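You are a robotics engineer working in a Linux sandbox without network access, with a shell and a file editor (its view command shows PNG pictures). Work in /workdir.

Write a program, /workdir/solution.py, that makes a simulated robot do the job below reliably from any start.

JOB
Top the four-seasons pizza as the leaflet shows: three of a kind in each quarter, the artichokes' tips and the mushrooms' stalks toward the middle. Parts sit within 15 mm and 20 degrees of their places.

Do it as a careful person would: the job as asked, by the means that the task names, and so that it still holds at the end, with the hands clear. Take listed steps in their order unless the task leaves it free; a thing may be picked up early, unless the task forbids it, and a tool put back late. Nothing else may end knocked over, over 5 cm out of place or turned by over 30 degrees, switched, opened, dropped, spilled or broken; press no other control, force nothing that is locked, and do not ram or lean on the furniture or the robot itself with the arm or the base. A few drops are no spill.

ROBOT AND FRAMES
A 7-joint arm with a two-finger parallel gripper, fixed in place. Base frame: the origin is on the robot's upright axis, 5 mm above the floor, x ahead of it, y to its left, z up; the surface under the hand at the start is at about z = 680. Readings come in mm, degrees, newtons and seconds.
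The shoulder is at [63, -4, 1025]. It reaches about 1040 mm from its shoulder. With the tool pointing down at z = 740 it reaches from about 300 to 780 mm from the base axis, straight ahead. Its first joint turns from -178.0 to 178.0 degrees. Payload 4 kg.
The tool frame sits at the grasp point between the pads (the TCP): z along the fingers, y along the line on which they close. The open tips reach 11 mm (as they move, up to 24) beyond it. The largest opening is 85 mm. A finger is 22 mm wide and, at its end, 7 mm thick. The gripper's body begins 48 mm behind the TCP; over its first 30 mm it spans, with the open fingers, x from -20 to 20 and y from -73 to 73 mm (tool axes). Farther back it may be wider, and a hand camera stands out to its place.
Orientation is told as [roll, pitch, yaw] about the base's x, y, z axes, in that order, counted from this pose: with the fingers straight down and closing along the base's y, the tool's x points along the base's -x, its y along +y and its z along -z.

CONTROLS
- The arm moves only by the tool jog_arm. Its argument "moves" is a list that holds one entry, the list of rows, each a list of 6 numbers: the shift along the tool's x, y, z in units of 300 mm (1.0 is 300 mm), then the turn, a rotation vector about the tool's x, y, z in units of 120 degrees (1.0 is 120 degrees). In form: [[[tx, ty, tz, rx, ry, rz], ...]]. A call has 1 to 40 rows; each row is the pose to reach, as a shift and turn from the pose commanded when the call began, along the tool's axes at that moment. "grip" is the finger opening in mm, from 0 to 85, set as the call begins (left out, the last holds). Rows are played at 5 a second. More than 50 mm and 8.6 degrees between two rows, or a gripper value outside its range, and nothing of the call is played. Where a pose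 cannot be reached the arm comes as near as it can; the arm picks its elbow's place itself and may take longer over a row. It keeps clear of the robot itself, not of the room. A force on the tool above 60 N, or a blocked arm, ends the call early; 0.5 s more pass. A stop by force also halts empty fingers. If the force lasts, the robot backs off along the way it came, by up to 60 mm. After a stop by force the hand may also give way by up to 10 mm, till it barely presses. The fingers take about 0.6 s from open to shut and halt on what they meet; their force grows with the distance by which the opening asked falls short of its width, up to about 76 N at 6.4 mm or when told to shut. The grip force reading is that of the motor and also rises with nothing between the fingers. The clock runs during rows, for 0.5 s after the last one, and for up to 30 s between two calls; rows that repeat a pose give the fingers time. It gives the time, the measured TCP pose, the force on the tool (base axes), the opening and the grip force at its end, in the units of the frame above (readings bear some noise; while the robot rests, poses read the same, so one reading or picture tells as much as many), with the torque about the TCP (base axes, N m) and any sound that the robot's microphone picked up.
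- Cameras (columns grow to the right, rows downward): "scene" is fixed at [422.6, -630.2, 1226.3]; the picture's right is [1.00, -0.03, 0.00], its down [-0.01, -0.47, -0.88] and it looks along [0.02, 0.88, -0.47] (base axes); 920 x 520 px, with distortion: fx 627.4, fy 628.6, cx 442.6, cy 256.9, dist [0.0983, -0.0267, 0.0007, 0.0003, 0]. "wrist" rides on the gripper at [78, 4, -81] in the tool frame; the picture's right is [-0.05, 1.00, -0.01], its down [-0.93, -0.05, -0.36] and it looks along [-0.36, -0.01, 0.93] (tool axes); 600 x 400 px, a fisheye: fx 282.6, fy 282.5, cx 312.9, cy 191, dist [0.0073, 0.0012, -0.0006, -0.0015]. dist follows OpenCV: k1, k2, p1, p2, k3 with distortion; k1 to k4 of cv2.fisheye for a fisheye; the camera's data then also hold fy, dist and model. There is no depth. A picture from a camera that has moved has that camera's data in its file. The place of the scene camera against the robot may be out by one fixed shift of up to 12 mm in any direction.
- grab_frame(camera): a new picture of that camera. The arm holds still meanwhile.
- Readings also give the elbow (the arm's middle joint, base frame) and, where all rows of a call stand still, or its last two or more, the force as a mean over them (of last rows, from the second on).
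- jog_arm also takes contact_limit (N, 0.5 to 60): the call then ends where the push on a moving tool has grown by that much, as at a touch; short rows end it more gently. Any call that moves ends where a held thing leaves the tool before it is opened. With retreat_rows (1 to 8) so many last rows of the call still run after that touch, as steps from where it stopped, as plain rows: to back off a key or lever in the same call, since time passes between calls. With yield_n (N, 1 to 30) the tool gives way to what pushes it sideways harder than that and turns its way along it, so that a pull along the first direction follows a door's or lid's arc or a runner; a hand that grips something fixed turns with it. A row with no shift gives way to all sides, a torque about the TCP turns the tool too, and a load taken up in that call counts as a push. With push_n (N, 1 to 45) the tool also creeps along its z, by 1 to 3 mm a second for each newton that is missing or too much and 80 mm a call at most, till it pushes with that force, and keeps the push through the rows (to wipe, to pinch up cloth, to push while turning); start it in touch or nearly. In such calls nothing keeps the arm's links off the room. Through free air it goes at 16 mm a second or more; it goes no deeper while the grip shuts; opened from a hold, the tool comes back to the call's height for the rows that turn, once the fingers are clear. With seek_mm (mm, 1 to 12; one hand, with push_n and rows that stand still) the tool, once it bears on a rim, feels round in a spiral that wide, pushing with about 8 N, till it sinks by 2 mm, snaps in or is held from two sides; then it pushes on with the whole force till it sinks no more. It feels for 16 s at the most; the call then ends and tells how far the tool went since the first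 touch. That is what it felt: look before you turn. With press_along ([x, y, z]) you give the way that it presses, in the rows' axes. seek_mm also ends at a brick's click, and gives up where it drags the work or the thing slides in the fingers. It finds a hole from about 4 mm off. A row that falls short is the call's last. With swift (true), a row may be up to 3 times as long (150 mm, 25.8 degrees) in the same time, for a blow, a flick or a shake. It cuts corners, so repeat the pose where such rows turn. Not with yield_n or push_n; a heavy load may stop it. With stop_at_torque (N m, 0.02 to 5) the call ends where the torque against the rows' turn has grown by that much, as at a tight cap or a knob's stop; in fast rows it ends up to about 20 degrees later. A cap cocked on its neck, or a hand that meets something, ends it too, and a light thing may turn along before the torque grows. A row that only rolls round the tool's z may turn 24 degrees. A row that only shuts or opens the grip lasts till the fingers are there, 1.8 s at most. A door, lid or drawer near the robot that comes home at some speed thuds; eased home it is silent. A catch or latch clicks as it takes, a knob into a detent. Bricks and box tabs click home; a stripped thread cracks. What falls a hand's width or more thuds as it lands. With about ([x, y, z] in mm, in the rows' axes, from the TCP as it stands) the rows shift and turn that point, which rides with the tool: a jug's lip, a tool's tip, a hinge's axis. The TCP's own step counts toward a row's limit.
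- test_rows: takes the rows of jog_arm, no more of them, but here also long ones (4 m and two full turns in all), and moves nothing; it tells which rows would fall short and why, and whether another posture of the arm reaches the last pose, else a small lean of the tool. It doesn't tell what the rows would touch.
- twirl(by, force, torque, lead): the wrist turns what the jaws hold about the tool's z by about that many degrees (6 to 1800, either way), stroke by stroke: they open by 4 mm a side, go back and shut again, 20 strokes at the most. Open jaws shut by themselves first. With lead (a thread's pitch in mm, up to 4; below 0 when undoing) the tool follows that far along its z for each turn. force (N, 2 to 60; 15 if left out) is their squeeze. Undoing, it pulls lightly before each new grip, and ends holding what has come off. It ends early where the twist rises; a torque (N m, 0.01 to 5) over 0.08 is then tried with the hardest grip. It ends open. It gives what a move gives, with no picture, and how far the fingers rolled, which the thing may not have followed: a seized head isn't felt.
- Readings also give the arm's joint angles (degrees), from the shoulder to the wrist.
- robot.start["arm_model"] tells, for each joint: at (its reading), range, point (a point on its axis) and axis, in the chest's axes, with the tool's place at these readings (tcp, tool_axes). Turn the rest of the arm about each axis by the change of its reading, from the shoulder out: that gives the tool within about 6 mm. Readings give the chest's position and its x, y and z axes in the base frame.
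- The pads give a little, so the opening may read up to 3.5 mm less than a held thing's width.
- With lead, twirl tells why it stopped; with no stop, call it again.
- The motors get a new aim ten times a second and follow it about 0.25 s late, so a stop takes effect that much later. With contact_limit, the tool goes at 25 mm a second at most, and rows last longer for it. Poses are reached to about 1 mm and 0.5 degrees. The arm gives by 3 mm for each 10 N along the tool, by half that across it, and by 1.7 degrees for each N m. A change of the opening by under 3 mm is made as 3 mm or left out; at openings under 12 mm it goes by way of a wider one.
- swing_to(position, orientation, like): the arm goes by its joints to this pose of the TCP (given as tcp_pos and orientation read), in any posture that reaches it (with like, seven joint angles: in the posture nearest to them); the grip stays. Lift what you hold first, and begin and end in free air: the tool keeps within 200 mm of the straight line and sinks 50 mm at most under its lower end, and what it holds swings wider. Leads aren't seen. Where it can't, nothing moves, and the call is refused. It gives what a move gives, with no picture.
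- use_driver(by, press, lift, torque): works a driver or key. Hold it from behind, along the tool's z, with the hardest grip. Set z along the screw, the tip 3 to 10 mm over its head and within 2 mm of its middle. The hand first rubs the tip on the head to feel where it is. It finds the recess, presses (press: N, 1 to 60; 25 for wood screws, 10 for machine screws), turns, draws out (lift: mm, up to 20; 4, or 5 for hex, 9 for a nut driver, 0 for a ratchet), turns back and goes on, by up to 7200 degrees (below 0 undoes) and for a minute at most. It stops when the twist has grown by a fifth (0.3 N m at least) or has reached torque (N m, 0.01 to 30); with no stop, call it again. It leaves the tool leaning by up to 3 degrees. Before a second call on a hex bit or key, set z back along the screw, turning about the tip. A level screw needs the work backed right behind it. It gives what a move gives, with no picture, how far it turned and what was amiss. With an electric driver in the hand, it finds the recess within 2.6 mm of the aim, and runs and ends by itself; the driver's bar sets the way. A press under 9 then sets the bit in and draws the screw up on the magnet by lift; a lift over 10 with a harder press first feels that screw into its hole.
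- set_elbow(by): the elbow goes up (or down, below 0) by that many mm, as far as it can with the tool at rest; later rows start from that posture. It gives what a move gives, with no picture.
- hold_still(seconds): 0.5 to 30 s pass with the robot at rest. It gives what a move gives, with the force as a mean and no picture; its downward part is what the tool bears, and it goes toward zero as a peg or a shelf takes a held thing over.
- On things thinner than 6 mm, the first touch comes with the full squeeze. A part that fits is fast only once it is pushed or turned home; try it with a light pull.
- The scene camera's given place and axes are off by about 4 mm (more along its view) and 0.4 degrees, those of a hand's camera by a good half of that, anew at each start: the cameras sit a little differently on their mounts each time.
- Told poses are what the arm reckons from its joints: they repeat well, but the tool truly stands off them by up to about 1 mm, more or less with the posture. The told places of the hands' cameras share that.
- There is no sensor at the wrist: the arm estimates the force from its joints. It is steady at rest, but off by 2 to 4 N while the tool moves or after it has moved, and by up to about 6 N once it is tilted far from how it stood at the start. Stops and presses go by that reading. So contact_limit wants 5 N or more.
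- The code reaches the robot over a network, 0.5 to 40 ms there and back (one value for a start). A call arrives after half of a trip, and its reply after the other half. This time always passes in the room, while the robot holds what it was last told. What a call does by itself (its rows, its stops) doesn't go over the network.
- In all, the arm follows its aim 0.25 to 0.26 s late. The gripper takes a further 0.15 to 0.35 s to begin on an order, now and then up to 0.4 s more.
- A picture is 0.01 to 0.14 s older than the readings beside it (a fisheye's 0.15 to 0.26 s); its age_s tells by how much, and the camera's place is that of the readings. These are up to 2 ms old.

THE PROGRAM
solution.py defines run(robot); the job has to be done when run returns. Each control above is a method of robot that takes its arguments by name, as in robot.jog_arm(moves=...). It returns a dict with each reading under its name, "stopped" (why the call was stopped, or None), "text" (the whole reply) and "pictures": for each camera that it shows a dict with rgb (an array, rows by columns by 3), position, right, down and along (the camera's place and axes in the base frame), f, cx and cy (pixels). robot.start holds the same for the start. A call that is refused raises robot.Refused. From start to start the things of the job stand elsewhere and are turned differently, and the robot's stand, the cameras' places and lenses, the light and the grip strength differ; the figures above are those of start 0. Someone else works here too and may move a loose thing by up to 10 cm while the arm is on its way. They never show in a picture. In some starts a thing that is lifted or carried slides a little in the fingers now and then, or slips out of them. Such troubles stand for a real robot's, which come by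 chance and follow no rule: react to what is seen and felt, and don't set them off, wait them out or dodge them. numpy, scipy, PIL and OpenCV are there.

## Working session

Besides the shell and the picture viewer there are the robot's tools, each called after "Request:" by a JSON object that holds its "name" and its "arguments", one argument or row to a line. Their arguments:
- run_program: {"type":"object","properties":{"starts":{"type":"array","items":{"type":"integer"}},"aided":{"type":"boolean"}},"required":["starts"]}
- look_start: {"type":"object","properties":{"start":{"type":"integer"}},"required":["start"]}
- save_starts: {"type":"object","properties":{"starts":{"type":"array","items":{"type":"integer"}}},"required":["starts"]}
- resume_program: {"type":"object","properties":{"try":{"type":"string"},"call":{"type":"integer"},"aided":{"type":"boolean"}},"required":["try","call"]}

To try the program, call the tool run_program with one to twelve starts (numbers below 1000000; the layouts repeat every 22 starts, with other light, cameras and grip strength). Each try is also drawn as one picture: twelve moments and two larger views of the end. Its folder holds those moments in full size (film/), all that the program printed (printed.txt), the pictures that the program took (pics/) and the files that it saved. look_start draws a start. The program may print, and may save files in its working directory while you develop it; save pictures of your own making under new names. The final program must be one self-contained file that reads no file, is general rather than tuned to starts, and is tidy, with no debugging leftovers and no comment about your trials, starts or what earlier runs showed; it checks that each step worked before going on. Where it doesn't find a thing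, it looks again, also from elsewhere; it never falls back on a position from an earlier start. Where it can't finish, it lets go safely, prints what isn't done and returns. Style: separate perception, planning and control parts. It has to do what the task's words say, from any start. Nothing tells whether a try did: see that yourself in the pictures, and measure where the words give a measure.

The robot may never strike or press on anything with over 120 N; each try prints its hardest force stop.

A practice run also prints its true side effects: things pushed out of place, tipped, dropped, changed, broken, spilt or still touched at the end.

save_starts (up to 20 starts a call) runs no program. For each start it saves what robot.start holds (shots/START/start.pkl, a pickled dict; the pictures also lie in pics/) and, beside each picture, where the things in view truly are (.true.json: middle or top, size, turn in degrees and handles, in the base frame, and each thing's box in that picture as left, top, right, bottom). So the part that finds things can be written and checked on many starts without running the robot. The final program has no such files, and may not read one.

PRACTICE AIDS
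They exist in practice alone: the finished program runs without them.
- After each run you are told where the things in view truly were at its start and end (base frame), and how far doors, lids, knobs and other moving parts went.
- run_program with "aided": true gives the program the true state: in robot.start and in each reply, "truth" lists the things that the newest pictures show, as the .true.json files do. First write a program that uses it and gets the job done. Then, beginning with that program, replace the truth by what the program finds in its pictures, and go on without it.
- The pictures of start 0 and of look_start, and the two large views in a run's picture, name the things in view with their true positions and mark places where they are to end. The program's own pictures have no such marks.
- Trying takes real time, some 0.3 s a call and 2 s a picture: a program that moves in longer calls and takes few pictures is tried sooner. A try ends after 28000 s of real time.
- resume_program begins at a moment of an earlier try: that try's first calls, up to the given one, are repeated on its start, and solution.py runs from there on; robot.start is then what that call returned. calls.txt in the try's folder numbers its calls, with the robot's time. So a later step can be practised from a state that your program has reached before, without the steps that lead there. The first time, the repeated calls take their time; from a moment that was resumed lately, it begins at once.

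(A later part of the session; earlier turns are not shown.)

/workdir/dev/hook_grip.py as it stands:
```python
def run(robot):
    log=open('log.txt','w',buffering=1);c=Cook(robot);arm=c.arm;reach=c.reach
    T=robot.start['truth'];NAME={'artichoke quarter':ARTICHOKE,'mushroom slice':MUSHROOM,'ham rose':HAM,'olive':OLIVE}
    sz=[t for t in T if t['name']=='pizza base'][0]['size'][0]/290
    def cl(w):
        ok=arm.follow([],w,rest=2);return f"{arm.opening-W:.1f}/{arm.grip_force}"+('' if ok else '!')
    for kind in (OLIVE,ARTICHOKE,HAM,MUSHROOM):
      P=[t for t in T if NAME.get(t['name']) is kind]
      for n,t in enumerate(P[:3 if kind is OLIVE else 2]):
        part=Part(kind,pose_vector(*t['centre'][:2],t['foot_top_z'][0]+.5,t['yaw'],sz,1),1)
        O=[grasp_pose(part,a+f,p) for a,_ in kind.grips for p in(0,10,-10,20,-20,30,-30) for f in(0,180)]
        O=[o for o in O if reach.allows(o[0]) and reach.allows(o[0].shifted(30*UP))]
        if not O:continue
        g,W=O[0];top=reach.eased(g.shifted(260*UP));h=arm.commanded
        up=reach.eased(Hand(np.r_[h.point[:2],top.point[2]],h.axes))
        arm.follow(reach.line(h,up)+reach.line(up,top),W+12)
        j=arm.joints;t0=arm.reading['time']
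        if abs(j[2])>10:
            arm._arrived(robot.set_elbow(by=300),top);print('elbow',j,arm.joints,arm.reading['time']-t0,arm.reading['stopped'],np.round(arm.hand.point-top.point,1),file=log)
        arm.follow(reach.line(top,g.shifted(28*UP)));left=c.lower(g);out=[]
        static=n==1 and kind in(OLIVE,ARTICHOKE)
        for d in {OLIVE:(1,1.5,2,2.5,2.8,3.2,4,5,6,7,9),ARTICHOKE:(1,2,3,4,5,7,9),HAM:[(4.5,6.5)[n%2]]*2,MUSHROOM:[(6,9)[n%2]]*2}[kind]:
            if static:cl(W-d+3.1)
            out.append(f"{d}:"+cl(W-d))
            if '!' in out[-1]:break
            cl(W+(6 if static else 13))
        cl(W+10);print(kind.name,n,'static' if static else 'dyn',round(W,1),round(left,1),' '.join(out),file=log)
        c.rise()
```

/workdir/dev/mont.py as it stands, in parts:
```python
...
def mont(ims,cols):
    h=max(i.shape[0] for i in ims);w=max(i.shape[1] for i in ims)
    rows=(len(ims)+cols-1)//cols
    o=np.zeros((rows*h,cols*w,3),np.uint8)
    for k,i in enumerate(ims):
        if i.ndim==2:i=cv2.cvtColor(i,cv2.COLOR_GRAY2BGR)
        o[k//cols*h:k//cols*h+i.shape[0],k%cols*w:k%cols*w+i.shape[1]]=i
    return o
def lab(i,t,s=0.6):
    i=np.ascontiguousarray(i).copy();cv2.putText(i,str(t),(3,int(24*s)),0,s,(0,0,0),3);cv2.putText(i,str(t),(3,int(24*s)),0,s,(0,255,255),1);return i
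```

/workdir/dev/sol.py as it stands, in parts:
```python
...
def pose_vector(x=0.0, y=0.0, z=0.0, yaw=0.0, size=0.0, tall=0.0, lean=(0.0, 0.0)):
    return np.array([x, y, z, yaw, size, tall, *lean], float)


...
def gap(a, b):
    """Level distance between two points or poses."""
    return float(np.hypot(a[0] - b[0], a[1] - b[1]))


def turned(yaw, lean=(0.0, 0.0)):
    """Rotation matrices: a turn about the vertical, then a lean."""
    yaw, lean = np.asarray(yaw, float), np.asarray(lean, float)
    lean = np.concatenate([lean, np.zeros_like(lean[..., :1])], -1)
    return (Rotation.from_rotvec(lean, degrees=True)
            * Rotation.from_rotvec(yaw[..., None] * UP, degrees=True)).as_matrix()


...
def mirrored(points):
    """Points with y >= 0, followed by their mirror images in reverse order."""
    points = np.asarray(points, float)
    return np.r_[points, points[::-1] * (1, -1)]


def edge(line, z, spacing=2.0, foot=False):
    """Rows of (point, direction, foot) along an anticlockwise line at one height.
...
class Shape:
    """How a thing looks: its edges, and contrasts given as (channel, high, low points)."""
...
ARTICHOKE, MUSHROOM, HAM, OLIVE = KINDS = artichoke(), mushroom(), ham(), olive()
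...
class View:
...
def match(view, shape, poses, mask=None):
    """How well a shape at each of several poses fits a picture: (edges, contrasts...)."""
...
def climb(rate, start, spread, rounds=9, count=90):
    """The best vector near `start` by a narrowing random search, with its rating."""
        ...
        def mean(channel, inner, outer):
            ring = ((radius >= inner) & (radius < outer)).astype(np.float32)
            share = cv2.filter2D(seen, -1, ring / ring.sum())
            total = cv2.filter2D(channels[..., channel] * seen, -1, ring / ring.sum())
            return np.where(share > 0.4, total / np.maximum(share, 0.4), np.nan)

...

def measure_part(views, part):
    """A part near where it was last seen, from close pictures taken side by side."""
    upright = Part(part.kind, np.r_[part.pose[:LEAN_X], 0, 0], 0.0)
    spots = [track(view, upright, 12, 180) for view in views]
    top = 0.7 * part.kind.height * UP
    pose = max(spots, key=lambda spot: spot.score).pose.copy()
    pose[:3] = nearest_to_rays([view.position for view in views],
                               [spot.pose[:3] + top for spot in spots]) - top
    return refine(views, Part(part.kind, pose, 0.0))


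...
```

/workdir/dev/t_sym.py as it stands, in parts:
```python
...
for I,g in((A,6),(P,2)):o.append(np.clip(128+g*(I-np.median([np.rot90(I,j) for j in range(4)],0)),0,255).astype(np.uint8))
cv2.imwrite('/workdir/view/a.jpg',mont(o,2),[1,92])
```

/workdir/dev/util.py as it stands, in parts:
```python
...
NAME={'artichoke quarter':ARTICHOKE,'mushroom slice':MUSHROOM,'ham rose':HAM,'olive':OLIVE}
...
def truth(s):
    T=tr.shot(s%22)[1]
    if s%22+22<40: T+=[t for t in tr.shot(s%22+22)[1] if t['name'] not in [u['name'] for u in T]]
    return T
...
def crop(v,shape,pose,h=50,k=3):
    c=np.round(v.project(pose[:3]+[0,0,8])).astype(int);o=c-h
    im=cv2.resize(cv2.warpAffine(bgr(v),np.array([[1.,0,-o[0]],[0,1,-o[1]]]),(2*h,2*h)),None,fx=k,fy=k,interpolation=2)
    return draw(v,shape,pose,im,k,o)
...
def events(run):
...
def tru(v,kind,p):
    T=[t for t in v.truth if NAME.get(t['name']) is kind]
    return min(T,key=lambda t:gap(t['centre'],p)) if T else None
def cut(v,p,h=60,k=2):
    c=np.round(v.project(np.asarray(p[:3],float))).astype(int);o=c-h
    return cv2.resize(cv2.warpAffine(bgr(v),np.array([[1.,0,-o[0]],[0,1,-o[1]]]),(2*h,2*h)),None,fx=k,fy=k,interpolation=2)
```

```bash
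cd /workdir && for s in 8 13 4; do echo == $s; cat runs/010_start$s/log.txt | grep -v elbow| cut -c1-260; cat runs/010_start$s/printed.txt | tail -5; done; head -30 runs/010_start0/calls.txt | cut -c1-250; grep -n -i -B1 -A6 "oliv" runs/009_start0/log.txt | grep -E " w[0-9]" | cut -c1-170 | head -50
```

```text
== 8
olive 0 dyn 18.2 0.0 1:-0.5/2.8 1.5:-0.5/1.6 2:-1.1/2.7 2.5:-1.1/4.5 2.8:-1.1/5.2 3.2:-1.4/10.0 4:-1.4/11.7 5:-1.7/15.5 6:-2.3/16.4 7:-3.5/19.6 9:-4.7/25.9
olive 1 static 18.2 0.0 1:-0.5/0.1 1.5:-0.5/2.4 2:-1.1/4.5 2.5:-1.1/4.8 2.8:-1.1/5.6 3.2:-1.1/5.6 4:-1.4/13.5 5:-1.7/15.7 6:-2.3/16.6 7:-2.9/18.9 9:-4.1/23.8
olive 2 dyn 25.5 0.0 1:-0.3/1.4 1.5:-0.6/2.2 2:-1.2/4.3 2.5:-1.2/5.0 2.8:-1.2/5.5 3.2:-1.2/5.9 4:-1.5/9.3 5:-2.4/12.9 6:-3.0/15.3 7:-3.6/15.6 9:-5.1/20.9
artichoke 0 dyn 25.9 0.0 1:0.2/3.6 2:-0.4/9.0 3:-0.4/11.5 4:-0.7/16.4 5:-1.0/23.3 7:-1.0/31.6 9:-1.9/39.0
artichoke 1 static 25.9 0.0 1:0.2/5.7 2:-0.4/9.3 3:-0.4/10.8 4:-0.7/17.6 5:-1.0/24.1 7:-1.0/33.4 9:-2.2/36.4
ham rose 0 dyn 30.6 0.0 4.5:-3.0/5.1 4.5:-3.0/5.9
ham rose 1 dyn 30.6 0.0 6.5:-6.6/0.4 6.5:-6.6/0.1
mushroom 0 dyn 35.7 0.0 6:-4.2/6.0 6:-4.2/6.4
mushroom 1 dyn 35.7 0.0 9:-6.6/10.7 9:-6.6/11.0
== 13
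olive 0 dyn 19.2 0.0 1:-0.4/1.5 1.5:-0.4/3.4 2:6.9/0.1!
olive 1 static 19.2 0.0 1:-0.4/1.8 1.5:-0.4/3.5 2:-2.0/42.2 2.5:-1.0/4.9 2.8:-2.7/50.6 3.2:-2.0/4.8 4:-2.4/10.7 5:-2.4/11.6 6:-2.4/19.3 7:-2.7/24.9 9:-2.7/32.6
olive 2 dyn 19.2 0.0 1:-0.4/2.8 1.5:-0.4/4.2 2:-0.4/4.8 2.5:-1.0/4.9 2.8:-2.4/50.3 3.2:-2.0/35.1 4:-1.7/10.5 5:-2.0/18.1 6:-2.0/23.5 7:-2.0/28.3 9:-2.4/40.5
artichoke 0 dyn 27.3 0.0 1:0.4/4.2 2:-0.2/8.0 3:-0.6/16.0 4:-0.9/18.4 5:-0.9/25.8 7:-0.9/31.6 9:-1.6/47.7
artichoke 1 static 27.3 0.0 1:-1.2/41.8 2:-0.2/7.8 3:-0.6/15.8 4:-0.9/22.0 5:-0.9/25.0 7:-1.2/36.4 9:-1.6/45.7
ham rose 0 dyn 32.2 0.0 4.5:-5.1/0.1 4.5:-5.1/0.0
ham rose 1 dyn 32.2 0.0 6.5:-5.5/0.1!
mushroom 0 dyn 37.6 4.3 6:-3.9/9.4 6:-3.6/8.8
mushroom 1 dyn 37.6 0.0 9:-5.6/14.8 9:-5.9/16.7
== 4
  File "solution.py", line 1597, in run
    sz=[t for t in T if t['name']=='pizza base'][0]['size'][0]/290
       ~~~~~~~~~~~~~~~~~~~~~~~~~~~~~~~~~~~~~~~~~^^^
IndexError: list index out of range
1 8.2 s jog_arm
2 9.8 s set_elbow
3 12.1 s jog_arm
4 15.0 s jog_arm
5 16.1 s jog_arm
6 17.4 s jog_arm
7 18.7 s jog_arm
8 20.0 s jog_arm
9 21.3 s jog_arm
10 22.6 s jog_arm
11 24.9 s jog_arm
12 26.2 s jog_arm
13 27.9 s jog_arm
14 33.2 s jog_arm
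15 35.5 s jog_arm
16 38.4 s jog_arm
17 39.5 s jog_arm
18 40.9 s jog_arm
19 42.2 s jog_arm
20 43.6 s jog_arm
21 45.0 s jog_arm
22 46.1 s jog_arm
23 47.4 s jog_arm
24 48.3 s jog_arm
25 49.6 s jog_arm
26 50.9 s jog_arm
27 51.8 s jog_arm
28 53.0 s jog_arm
29 54.3 s jog_arm
30 55.2 s jog_arm
43-    t71/88 at [308.0, 590.0, 1046.7] y-36 l12 off 0.4 0.3 w85.0/85.1 g0.1 F[-0.3, -0.9, 1.7] j[61, 49, -1, 31, -10, 97, 80]  
45-    t104/145 at [457.3, 268.0, 877.7] y-66 l0 off 0.6 0.1 w85.0/85.1 g0.1 F[-2.5, -0.8, 1.3] j[41, 33, 11, 94, -7, 53, 87]  
46-    t106/147 at [530.8, 300.4, 877.5] y-66 l0 off 0.5 0.1 w85.0/85.1 g0.1 F[-1.2, -2.3, 0.7] j[39, 42, 12, 76, -9, 62, 88]  
49-    t114/160 at [763.1, 265.4, 822.8] y-41 l20 off 0.6 0.1 w85.0/85.1 g0.0 F[-0.8, -0.5, 0.9] j[18, 59, 1, 53, -10, 48, 126]  
50-    t116/162 at [761.8, 279.5, 825.9] y-41 l20 off 0.4 0.1 w85.0/85.1 g0.0 F[-0.8, -1.0, 0.7] j[19, 59, 1, 52, -9, 49, 124]  
53-    t120/166 at [203.5, 601.3, 788.3] y-12 l0 off 0.8 0.2 w85.0/85.1 g0.0 F[-0.6, 0.3, 0.6] j[77, 56, 2, 64, -2, 59, 93]  
54-    t122/169 at [220.8, 679.0, 789.0] y-12 l0 off 0.5 0.2 w85.0/85.1 g0.1 F[-3.0, -0.8, 3.0] j[77, 69, 2, 34, -2, 76, 92]  
57-    t125/172 at [168.3, 657.8, 739.2] y3 l0 off 0.5 0.2 w38.5/38.4 g0.1 F[-2.5, 0.8, 2.2] j[80, 66, 0, 50, 0, 63, 103]  
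316-    t492/595 at [692.2, -107.2, 780.6] y44 l0 off 0.8 0.2 w34.8/35.2 g0.2 F[-0.6, 0.3, 0.3] j[11, 68, 55, 59, -52, 75, -99]  
317-    t493/597 at [636.7, -49.6, 780.9] y44 l0 off 0.3 0.1 w34.8/35.2 g0.2 F[0.2, -1.8, 1.0] j[21, 62, 56, 77, -52, 67, -96]  
320-    t502/604 at [626.1, -107.6, 737.1] y-69 l0 off 0.3 0.3 w31.2/31.4 g0.0 F[-2.1, -1.4, 3.2] j[-11, 55, -1, 77, 2, 46, 120]  
322-    t505/608 at [625.1, -107.4, 709.0] y-67 l0 off 0.7 0.4 w31.2/31.4 g0.1 F[-0.8, -1.4, 2.5] j[-12, 58, -2, 78, 3, 43, 121]  
324-    t507/610 at [625.1, -107.4, 709.0] y-67 l0 off 0.7 0.4 w15.2/16.6 g5.5 F[-0.8, -1.4, 2.6] j[-12, 58, -2, 78, 3, 43, 121]  
325-    t511/617 at [457.3, 292.2, 748.1] y-136 l0 off 0.3 0.2 w15.2/16.6 g6.1 F[-1.1, -0.5, 1.4] j[48, 48, 19, 97, -23, 39, 27]  
328-    t514/621 at [457.6, 291.7, 720.4] y-135 l0 off 0.6 0.2 w15.2/16.6 g6.0 F[-2.4, -0.6, 3.0] j[47, 51, 18, 97, -24, 35, 29]  
329-    t516/623 at [457.6, 291.7, 720.4] y-135 l0 off 0.6 0.2 w24.6/25.0 g0.1 F[-2.4, -0.7, 3.1] j[47, 51, 18, 97, -24, 35, 29]  
330-    t517/624 at [457.5, 291.7, 752.9] y-135 l0 off 0.4 0.1 w24.6/25.0 g0.1 F[0.0, -0.7, 0.2] j[48, 47, 19, 96, -22, 39, 27]  
333-    t520/627 at [761.4, 187.6, 769.9] y-159 l8 off 0.7 0.2 w24.6/25.0 g0.0 F[-1.5, -0.6, 1.0] j[23, 68, 27, 43, -27, 64, 16]  
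334-    t522/629 at [789.6, 112.8, 771.5] y-159 l8 off 0.6 0.2 w24.6/25.0 g0.0 F[-0.4, 0.0, 1.8] j[15, 70, 25, 37, -27, 67, 21]  
337-    t524/631 at [834.7, 164.8, 736.5] y-150 l18 off 0.8 0.2 w31.3/30.7 g0.1 F[-1.7, -1.1, 1.2] j[14, 75, 19, 35, -30, 56, 32]  
339-    t527/634 at [834.1, 164.0, 708.6] y-150 l18 off 0.7 0.2 w31.3/30.7 g0.2 F[-2.9, -0.4, 1.7] j[14, 77, 19, 35, -30, 53, 32]  
341-    t529/637 at [834.2, 164.0, 708.8] y-150 l18 off 0.6 0.2 w15.3/16.6 g7.7 F[-2.8, -0.3, 2.0] j[14, 77, 19, 35, -30, 53, 32]  
342-    t536/645 at [459.1, 254.1, 750.7] y67 l18 off 0.3 0.2 w15.3/16.6 g6.9 F[-1.7, -1.4, 1.8] j[68, 67, 59, 84, -43, 71, -116]  
345-    t538/649 at [458.0, 253.6, 722.8] y70 l18 off 0.6 0.2 w15.3/16.6 g7.1 F[-0.5, -1.8, 1.5] j[68, 69, 57, 85, -44, 67, -113]  
346-    t540/651 at [457.9, 253.7, 722.8] y70 l18 off 0.6 0.2 w24.6/25.0 g0.0 F[-0.6, -1.9, 1.4] j[68, 69, 57, 85, -44, 67, -113]  
347-    t542/652 at [457.9, 253.9, 755.5] y70 l18 off 0.4 0.2 w24.6/25.0 g0.1 F[-1.2, 0.1, -0.1] j[68, 66, 60, 85, -42, 70, -113]  
350-    t545/655 at [562.3, -32.1, 779.4] y35 l0 off 0.5 0.1 w24.6/25.0 g0.1 F[-0.1, -0.7, 0.6] j[30, 58, 60, 95, -57, 62, -96]  
351-    t547/657 at [516.4, 33.8, 778.7] y35 l0 off 0.5 0.1 w24.6/25.0 g0.1 F[-0.4, -2.5, 1.4] j[40, 55, 62, 105, -58, 58, -98]  
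354-    t552/661 at [496.8, -20.8, 737.3] y138 l0 off 0.5 0.1 w26.1/25.0 g0.1 F[-2.2, 0.4, 2.1] j[20, 48, 34, 109, -45, 36, 1]  
356-    t554/664 at [496.6, -19.7, 709.7] y136 l0 off 0.5 0.1 w26.1/25.0 g0.0 F[-1.8, -0.4, 3.1] j[18, 51, 32, 109, -48, 33, 2]  
358-    t556/666 at [496.6, -19.7, 709.8] y136 l0 off 0.6 0.1 w15.1/16.6 g8.7 F[-1.7, -0.4, 3.2] j[18, 51, 32, 109, -48, 33, 2]  
359-    t560/671 at [415.4, 292.5, 749.1] y-163 l0 off 0.4 0.3 w15.1/16.6 g8.9 F[-1.0, -0.4, 2.2] j[55, 46, 24, 104, -30, 36, 4]  
362-    t563/676 at [416.7, 291.4, 721.3] y-160 l0 off 0.8 0.1 w15.1/16.6 g9.2 F[-0.2, -0.9, 1.7] j[53, 49, 21, 104, -31, 32, 8]  
363-    t565/678 at [416.7, 291.4, 721.3] y-160 l0 off 0.8 0.1 w24.6/24.0 g0.0 F[-0.2, -0.9, 1.8] j[53, 49, 21, 104, -31, 32, 8]  
364-    t566/679 at [416.2, 292.2, 753.5] y-160 l0 off 0.4 0.1 w24.6/24.0 g0.0 F[-1.8, -1.2, -0.1] j[55, 45, 24, 104, -30, 36, 7]  
366-    t568/682 at [437.2, 353.3, 875.6] y-162 l0 off 0.6 0.4 w24.6/24.0 g0.0 F[-1.6, -0.6, 0.4] j[61, 39, 30, 87, -22, 59, -6]  
367-    t570/684 at [462.1, 276.4, 876.1] y-162 l0 off 0.6 0.4 w24.6/24.0 g0.1 F[-1.8, -0.1, 1.7] j[54, 36, 32, 93, -22, 56, 3]  
```

```bash
cd /workdir && for r in 009_start0 009_start8; do echo == $r; grep -E "FILL| w[0-9]" runs/$r/log.txt | sed -E 's/.* (t[0-9]+)\/.* w([0-9.]+\/[0-9.]+) g([0-9.]+).*/\1 \2 \3/' | awk '/FILL/{printf "\n%s: ",$2;next} $3>0.9{printf "%s %s %s | ",$1,$2,$3}'; echo; done; python3 - <<'E'
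import re
for s in (0,13,8):
    t=[float(l.split()[1]) for l in open(f'/workdir/runs/010_start{s}/calls.txt')]
    print(s,[round(b-a,1) for a,b in zip(t,t[1:])][:110])
E
```

```text
== 009_start0

artichoke: t130 22.5/24.3 16.9 | t135 22.5/24.3 17.3 | t137 22.5/24.3 16.7 | t138 22.5/24.3 17.2 | 
artichoke: t210 22.4/24.3 11.3 | t215 22.4/24.3 11.0 | t217 22.4/24.3 11.3 | t218 22.4/24.3 11.7 | t237 22.0/24.3 14.3 | t239 22.0/24.3 13.6 | t242 22.0/24.3 13.4 | t243 22.0/24.3 14.3 | 
artichoke: t260 22.9/24.3 9.6 | t263 22.9/24.3 9.6 | t267 22.9/24.3 9.6 | 
mushroom: t287 30.0/30.7 3.4 | t292 30.0/30.7 3.0 | t295 30.0/30.7 3.4 | 
mushroom: t313 29.8/30.4 4.0 | t319 29.8/30.4 3.4 | t321 29.8/30.4 3.6 | 
mushroom: t337 26.2/26.9 4.1 | t342 26.2/26.9 4.1 | t345 26.2/26.9 4.0 | t360 30.7/31.4 2.7 | t362 30.7/31.4 3.1 | t364 30.7/31.4 2.8 | t379 30.3/30.1 4.2 | t381 30.3/30.1 4.0 | t384 30.3/30.1 4.2 | 
ham: t402 25.2/25.3 5.2 | t406 25.2/25.3 4.9 | t409 25.2/25.3 5.0 | 
ham: t428 24.8/25.6 3.9 | t431 24.8/25.6 4.3 | t434 24.8/25.6 4.0 | t452 25.0/25.0 6.3 | t454 25.0/25.0 5.7 | t458 25.0/25.0 6.4 | t459 25.0/25.0 6.2 | 
ham: t476 25.7/25.6 3.5 | t482 25.7/25.6 4.1 | t484 25.7/25.6 4.1 | 
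olive: t507 15.2/16.6 5.5 | t511 15.2/16.6 6.1 | t514 15.2/16.6 6.0 | 
olive: t529 15.3/16.6 7.7 | t536 15.3/16.6 6.9 | t538 15.3/16.6 7.1 | 
olive: t556 15.1/16.6 8.7 | t560 15.1/16.6 8.9 | t563 15.1/16.6 9.2 | 
== 009_start8

artichoke: t138 25.1/26.1 4.5 | t141 25.1/26.1 5.0 | t145 25.1/26.1 4.6 | 
artichoke: t163 24.6/25.5 6.2 | t169 24.6/25.5 6.1 | t173 24.6/25.5 6.4 | t188 23.7/25.5 10.1 | t190 23.7/25.5 10.4 | t193 23.7/25.5 10.1 | t208 23.6/25.5 8.3 | t210 23.6/25.5 7.7 | t213 23.6/25.5 7.6 | t214 23.6/25.5 8.1 | 
artichoke: t231 28.3/30.3 11.0 | t235 28.3/30.3 10.7 | t238 28.3/30.3 10.5 | t239 28.3/30.3 10.9 | 
mushroom: t258 32.4/31.5 5.0 | t262 32.4/31.5 5.4 | t265 32.4/31.5 5.7 | t266 32.4/31.5 6.0 | 
mushroom: t286 28.0/29.1 3.3 | t292 28.0/29.1 3.3 | t295 28.0/29.1 2.8 | 
mushroom: t315 32.8/33.6 3.1 | t323 32.8/33.6 2.9 | t326 32.8/33.6 2.6 | 
ham: t348 27.0/27.9 2.6 | t355 27.0/27.9 2.9 | t358 27.0/27.9 3.4 | 
ham: t376 26.7/27.6 3.8 | t383 26.7/27.6 3.2 | t386 26.7/27.6 4.1 | 
ham: 
olive: t754 15.7/17.1 7.1 | t758 15.7/17.1 7.3 | t761 15.7/17.1 7.1 | 
olive: t778 22.6/23.7 4.2 | t782 22.6/23.7 4.7 | t785 22.6/23.7 5.0 | 
olive: t821 12.6/13.2 1.2 | t856 10.5/12.9 9.7 | t862 10.5/12.9 9.8 | t865 10.5/12.9 8.9 | t866 10.5/12.9 9.2 | 
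ham: 
olive: 
ham: 
olive: 
0 [1.6, 2.3, 2.9, 1.1, 1.3, 1.3, 1.3, 1.3, 1.3, 2.3, 1.3, 1.7, 5.3, 2.3, 2.9, 1.1, 1.4, 1.3, 1.4, 1.4, 1.1, 1.3, 0.9, 1.3, 1.3, 0.9, 1.2, 1.3, 0.9, 1.3, 1.1, 1.4, 1.3, 1.1, 1.4, 1.3, 2.0, 1.1, 1.3, 1.3, 1.7, 1.5, 1.5, 1.3, 1.3, 1.3, 1.3, 1.3, 1.4, 1.7, 4.7, 0.8, 2.3, 2.9, 1.3, 1.3, 1.7, 1.3, 1.3, 1.3, 1.4, 1.1, 1.3, 1.3, 1.3, 1.3, 1.3, 1.3, 1.4, 1.3, 1.3, 1.3, 1.3, 1.1, 1.3, 1.4, 1.4, 1.7, 6.3, 2.4, 2.8, 1.4, 1.1, 1.3, 1.1, 1.1, 1.3, 1.3, 1.3, 1.5, 1.2, 2.0, 1.1, 1.9, 1.3, 0.9, 1.7, 6.1, 2.3, 2.9, 1.3, 1.4, 1.5, 1.3, 0.9, 1.3, 1.1, 1.3, 1.1, 1.4]
13 [2.3, 2.9, 1.4, 1.3, 1.3, 1.4, 1.9, 1.2, 1.7, 5.0, 0.8, 2.4, 2.9, 1.3, 1.5, 1.3, 1.4, 1.4, 1.2, 1.1, 1.5, 1.1, 1.2, 0.9, 1.3, 1.2, 1.4, 1.0, 1.3, 1.0, 1.3, 1.2, 0.9, 1.4, 1.3, 1.9, 1.1, 1.3, 1.2, 1.3, 2.7, 0.9, 1.3, 1.4, 1.8, 1.2, 1.5, 1.8, 7.7, 0.9, 2.4, 2.8, 1.4, 1.3, 1.4, 1.3, 1.4, 1.3, 2.1, 0.9, 2.1, 1.1, 2.9, 1.4, 1.1, 1.3, 1.4, 1.3, 1.4, 1.3, 1.9, 1.3, 2.1, 1.3, 1.5, 1.7, 8.0, 1.3, 2.4, 2.9, 1.3, 1.4, 1.3, 1.3, 1.6, 1.3, 1.4, 1.3, 1.4, 1.3, 2.2, 1.3, 2.0, 1.4, 0.9, 1.8, 3.8, 0.8, 2.4, 2.9, 1.4, 1.4, 0.9, 1.4, 0.9, 1.4, 1.3, 1.4, 1.3, 2.0]
8 [1.1, 2.3, 2.9, 1.4, 1.1, 1.3, 1.4, 1.3, 1.4, 1.3, 1.3, 1.4, 1.3, 1.9, 1.3, 1.2, 1.3, 1.4, 1.3, 1.6, 1.3, 1.3, 1.4, 1.5, 1.4, 0.9, 1.8, 7.1, 2.4, 2.9, 1.1, 1.0, 1.3, 1.2, 0.9, 1.3, 1.2, 1.4, 1.2, 1.3, 1.5, 1.3, 1.2, 0.9, 1.3, 1.2, 1.4, 1.2, 1.3, 1.2, 1.3, 1.4, 1.3, 1.4, 1.3, 1.3, 1.2, 1.3, 1.2, 1.1, 1.4, 1.1, 1.1, 1.5, 1.7, 6.2, 0.8, 2.4, 2.9, 1.3, 1.4, 1.3, 1.4, 1.3, 1.4, 1.3, 1.5, 1.4, 1.3, 1.4, 1.3, 1.6, 1.3, 1.3, 1.4, 1.7, 1.4, 1.5, 1.4, 2.0, 1.3, 1.0, 1.8, 5.9, 1.5, 2.3, 2.9, 1.3, 1.4, 1.3, 1.4, 1.3, 1.3, 1.2, 1.3, 1.9, 1.5, 2.1, 1.3, 1.6]
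```

```bash
cd /workdir
cat > /tmp/a.py <<'E'
from util import *
for s in range(22):
    T=truth(s);P=[t for t in T if t['name']=='pizza base']
    if not P: print(s,'nopizza',{t['name'] for t in T});continue
    D=P[0]['size'][0]/290;o=f"{s} D{D:.3f} {P[0]['size']}"
    for n in NAME:
        Q=[t for t in T if t['name']==n]
        if Q:o+=f" {n[:3]} {np.round(np.array(Q[0]['size'][:2])/D,1)} {Q[0]['size'][2]}"
    print(o)
V,E=events('009_start0')
ims=[]
for n,a,r in E:
    if n in('measure_part',) and r.kind is ARTICHOKE:
        for v in a[0]:ims.append(lab(cut(v,r.pose,40,4),str(v.id)))
    if n in('track',) and r.kind is ARTICHOKE:
        v=a[0];ims.append(lab(cut(v,r.pose,80,2),str(v.id)))
print(len(ims));cv2.imwrite('view/a.jpg',mont(ims[:20],5))
E
cd /workdir && PYTHONPATH=dev python3 /tmp/a.py; cat dev/mont.py
```

```text
import cv2,numpy as np,sys
def mont(ims,cols):
    h=max(i.shape[0] for i in ims);w=max(i.shape[1] for i in ims)
    rows=(len(ims)+cols-1)//cols
    o=np.zeros((rows*h,cols*w,3),np.uint8)
    for k,i in enumerate(ims):
        if i.ndim==2:i=cv2.cvtColor(i,cv2.COLOR_GRAY2BGR)
        o[k//cols*h:k//cols*h+i.shape[0],k%cols*w:k%cols*w+i.shape[1]]=i
    return o
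def lab(i,t,s=0.6):
    i=np.ascontiguousarray(i).copy();cv2.putText(i,str(t),(3,int(24*s)),0,s,(0,0,0),3);cv2.putText(i,str(t),(3,int(24*s)),0,s,(0,255,255),1);return iTraceback (most recent call last):
  File "/tmp/a.py", line 1, in <module>
    from util import *
  File "/workdir/dev/util.py", line 4, in <module>
    from sol import *
  File "/workdir/dev/sol.py", line 12, in <module>
    import cv2
ModuleNotFoundError: No module named 'cv2'
```

View /workdir/view/a.jpg

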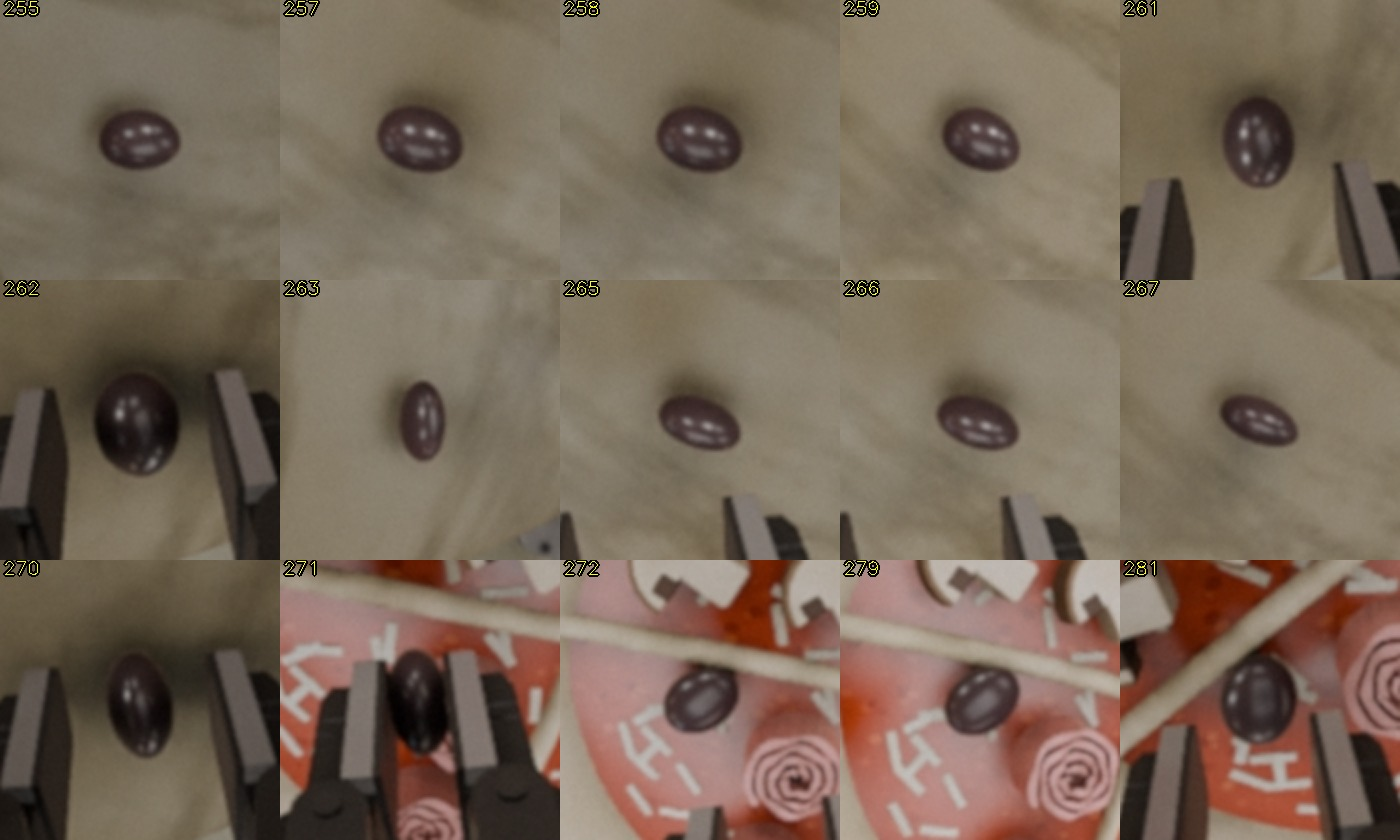

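```bash
cd /workdir && cp /tmp/a.py dev/a.py && python3 dev/a.py
```

```text
0 D0.866 [251.0, 251.0, 17.0] art [45.1 28.9] 12.0 mus [37.  40.4] 12.0 ham [34.7 34.7] 15.0 oli [27.7 19.6] 18.0
1 D0.917 [266.0, 266.0, 18.0] art [45.8 29.4] 13.0 mus [37.1 40.3] 12.0 ham [34.9 34.9] 16.0 oli [28.3 19.6] 19.0
2 D1.003 [291.0, 291.0, 18.0] art [45.8 28.9] 13.0 mus [36.9 40.9] 12.0 ham [34.9 34.9] 16.0 oli [27.9 19.9] 19.0
3 D0.910 [264.0, 264.0, 16.0] art [45.  28.6] 11.0 mus [36.2 40.6] 10.0 ham [35.2 35.2] 14.0 oli [28.6 19.8] 16.0
4 D0.941 [273.0, 273.0, 19.0] art [45.7 28.7] 13.0 mus [36.1 40.4] 13.0 ham [35.1 35.1] 17.0 oli [27.6 20.2] 20.0
5 D0.931 [270.0, 270.0, 19.0] art [45.1 29. ] 13.0 mus [36.5 40.8] 13.0 ham [35.4 35.4] 17.0 oli [27.9 19.3] 20.0
6 D0.959 [278.0, 278.0, 17.0] art [44.9 29.2] 12.0 mus [36.5 40.7] 11.0 ham [35.5 35.5] 15.0 oli [28.2 19.8] 18.0
7 D1.000 [290.0, 290.0, 19.0] art [45. 29.] 13.0 mus [37. 40.] 13.0 ham [35. 35.] 17.0 oli [28. 20.] 20.0
8 D0.914 [265.0, 265.0, 19.0] art [44.9 28.5] 13.0 mus [36.1 40.5] 12.0 ham [35. 35.] 17.0 oli [28.5 19.7] 20.0
9 D1.076 [312.0, 312.0, 20.0] art [45.5 28.8] 14.0 mus [36.2 40.9] 13.0 ham [35.3 35.3] 18.0 oli [27.9 19.5] 21.0
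10 D0.986 [286.0, 286.0, 20.0] art [45.6 28.4] 14.0 mus [36.5 40.6] 13.0 ham [35.5 35.5] 18.0 oli [28.4 20.3] 21.0
11 D0.969 [281.0, 281.0, 20.0] art [45.4 28.9] 14.0 mus [36.1 40.2] 13.0 ham [35.1 35.1] 18.0 oli [27.9 19.6] 21.0
12 D0.862 [250.0, 250.0, 18.0] art [45.2 29. ] 12.0 mus [36.  40.6] 12.0 ham [34.8 34.8] 16.0 oli [27.8 19.7] 19.0
13 D0.962 [279.0, 279.0, 17.0] art [45.7 29.1] 12.0 mus [36.4 40.5] 11.0 ham [35.3 35.3] 15.0 oli [28.1 19.7] 18.0
14 D0.945 [274.0, 274.0, 16.0] art [45.5 28.6] 11.0 mus [37.  40.2] 11.0 ham [34.9 34.9] 14.0 oli [28.6 20.1] 17.0
15 D0.948 [275.0, 275.0, 19.0] art [45.3 28.5] 13.0 mus [36.9 40.1] 13.0 ham [34.8 34.8] 17.0 oli [28.5 20. ] 20.0
16 D1.048 [304.0, 304.0, 18.0] art [44.8 28.6] 12.0 mus [36.2 40.1] 12.0 ham [35.3 35.3] 16.0 oli [28.6 20. ] 19.0
17 D0.862 [250.0, 250.0, 17.0] art [45.2 29. ] 12.0 mus [37.1 40.6] 12.0 ham [34.8 34.8] 15.0 oli [27.8 19.7] 18.0
18 D0.959 [278.0, 278.0, 17.0] art [44.9 29.2] 12.0 mus [36.5 40.7] 11.0 ham [35.5 35.5] 15.0 oli [28.2 19.8] 18.0
19 D1.028 [298.0, 298.0, 19.0] art [45.7 29.2] 13.0 mus [37.  40.9] 13.0 ham [35. 35.] 17.0 oli [28.2 19.5] 20.0
20 D0.886 [257.0, 257.0, 17.0] art [45.1 29.3] 11.0 mus [36.1 40.6] 11.0 ham [35. 35.] 15.0 oli [28.2 20.3] 17.0
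21 D0.934 [271.0, 271.0, 18.0] art [44.9 28.9] 12.0 mus [36.4 40.7] 12.0 ham [35.3 35.3] 16.0 oli [27.8 20.3] 19.0
40
```

View /workdir/view/a.jpg

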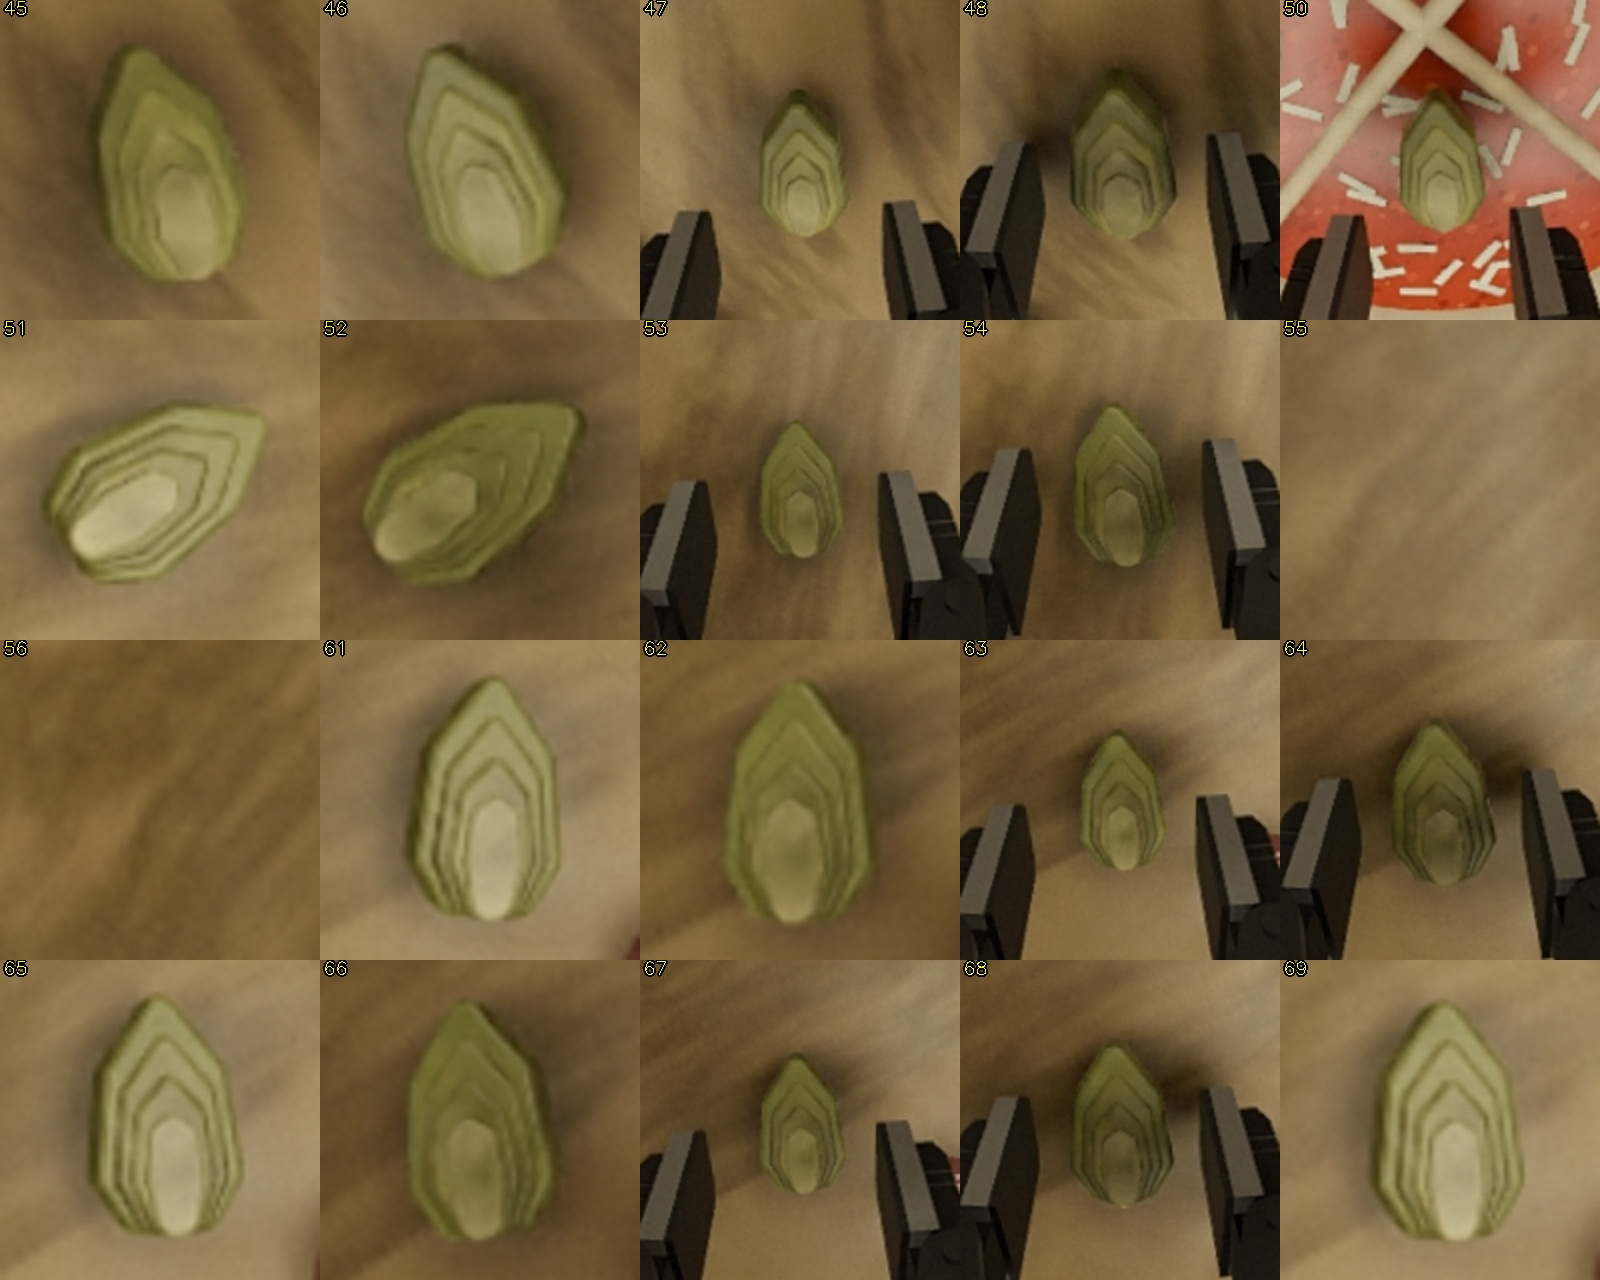

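```bash
cd /workdir && cat > dev/fit_art.py <<'E'
from util import *
G=[]
for run,sz,tall in (('009_start0',.866,.9),('009_start8',.914,1.0)):
    V,E=events(run);g={}
    for n,a,r in E:
        if n in('measure_part','track') and r.kind is ARTICHOKE:
            for v in (a[0] if n=='measure_part' else [a[0]]):
                t=tru(v,ARTICHOKE,r.pose)
                if t and gap(t['centre'],r.pose)<6 and t['tilt']<2 and v.position[2]-t['centre'][2]<220:
                    g.setdefault((tuple(t['centre']),t['yaw']),[pose_vector(*t['centre'][:2],t['foot_top_z'][0],t['yaw'],sz,tall),[]])[1].append(v)
    G+=[x for x in g.values() if len(x[1])>=2]
print([len(x[1]) for x in G])
def shape(q):
    poly=mirrored([(q[0],q[1]),(q[2],q[3]),(q[4],q[5]),(q[6],q[7]),(q[8],q[9])])
    poly=np.r_[poly,poly[:1]]
    E=[edge(poly,q[10]),edge(poly,0,foot=True)]
    for k in range(3):
        sx,sy,ox,z=q[11+4*k:15+4*k]
        L=(poly-(q[8],0))*(sx,sy)+(q[8]+ox,0)
        E.append(edge(L,z))
    return Shape(np.vstack(E),[])
q=np.array([22.5,1,8,11.5,-8.5,14.3,-19,9,-22.5,3,7, .8,.78,0,9, .62,.57,0,11, .47,.37,0,13.])
def rate(q,G):
    S=shape(q);return np.mean([match(v,S,p[None])[0,0] for p,vs in G for v in vs])
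P0=[p.copy() for p,_ in G]
sp=np.array([.4,.5,1,.5,1,.4,.7,.8,.4,1,1]+[.02,.03,.5,1]*3)
for it in range(4):
    S=shape(q)
    for g in G:
        g[0],_=climb(lambda P:np.mean([match(v,S,P)[:,0] for v in g[1]],0),g[0],pose_vector(.7,.7,0,2))
    print('pose',rate(q,G),np.mean([(g[0][:3]-p[:3])@turned(p[3]) for g,p in zip(G,P0)],0))
    best=rate(q,G)
    for rep in range(2):
      for i in range(len(q)):
        for d in (1.5,-1.5,.7,-.7,.3,-.3):
            q2=q.copy();q2[i]+=d*sp[i];r=rate(q2,G)
            if r>best:best,q=r,q2
    print(best,q,flush=True)
S=shape(q)
cv2.imwrite('view/a.jpg',mont([crop(v,S,p,50,3) for p,vs in G for v in vs[:4]][:40:2],5))
E
time python3 dev/fit_art.py
```

```text
[4, 4, 12, 5, 4, 4, 4, 5, 5, 4]
pose 0.40911016 [0.07 0.   0.  ]
0.45299283 [ 22.7    1.7    9.9   11.5  -10.3   14.3  -20.05   9.   -22.5    4.    11.     0.78   0.73   0.35   9.     0.63   0.56   0.2   11.     0.51   0.4    0.9   15.8 ]
pose 0.46995234 [-0.28 -0.04  0.  ]
0.47867647 [ 22.54   1.7   10.2   11.35 -11.3   14.18 -20.47   9.   -22.38   4.    12.1    0.79   0.73   0.5   10.5    0.62   0.56   0.75  12.1    0.52   0.39   0.75  16.1 ]
pose 0.48246706 [-0.44 -0.03  0.  ]
0.49412522 [ 22.66   1.7   10.5   11.35 -10.9   14.18 -20.47   9.   -22.5    4.    12.8    0.81   0.73   0.3   14.2    0.62   0.54   1.1   12.8    0.52   0.38   0.9   16.5 ]
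pose 0.4993352 [-0.56 -0.02  0.  ]
0.50242424 [ 22.66   1.7   10.5   11.2  -10.9   14.18 -20.26   9.   -22.5    3.7   13.1    0.81   0.73   0.3   14.5    0.64   0.53   1.1   14.9    0.51   0.38   1.05  16.8 ]
real	0m25.066s
user	0m24.283s
sys	0m0.785s
```

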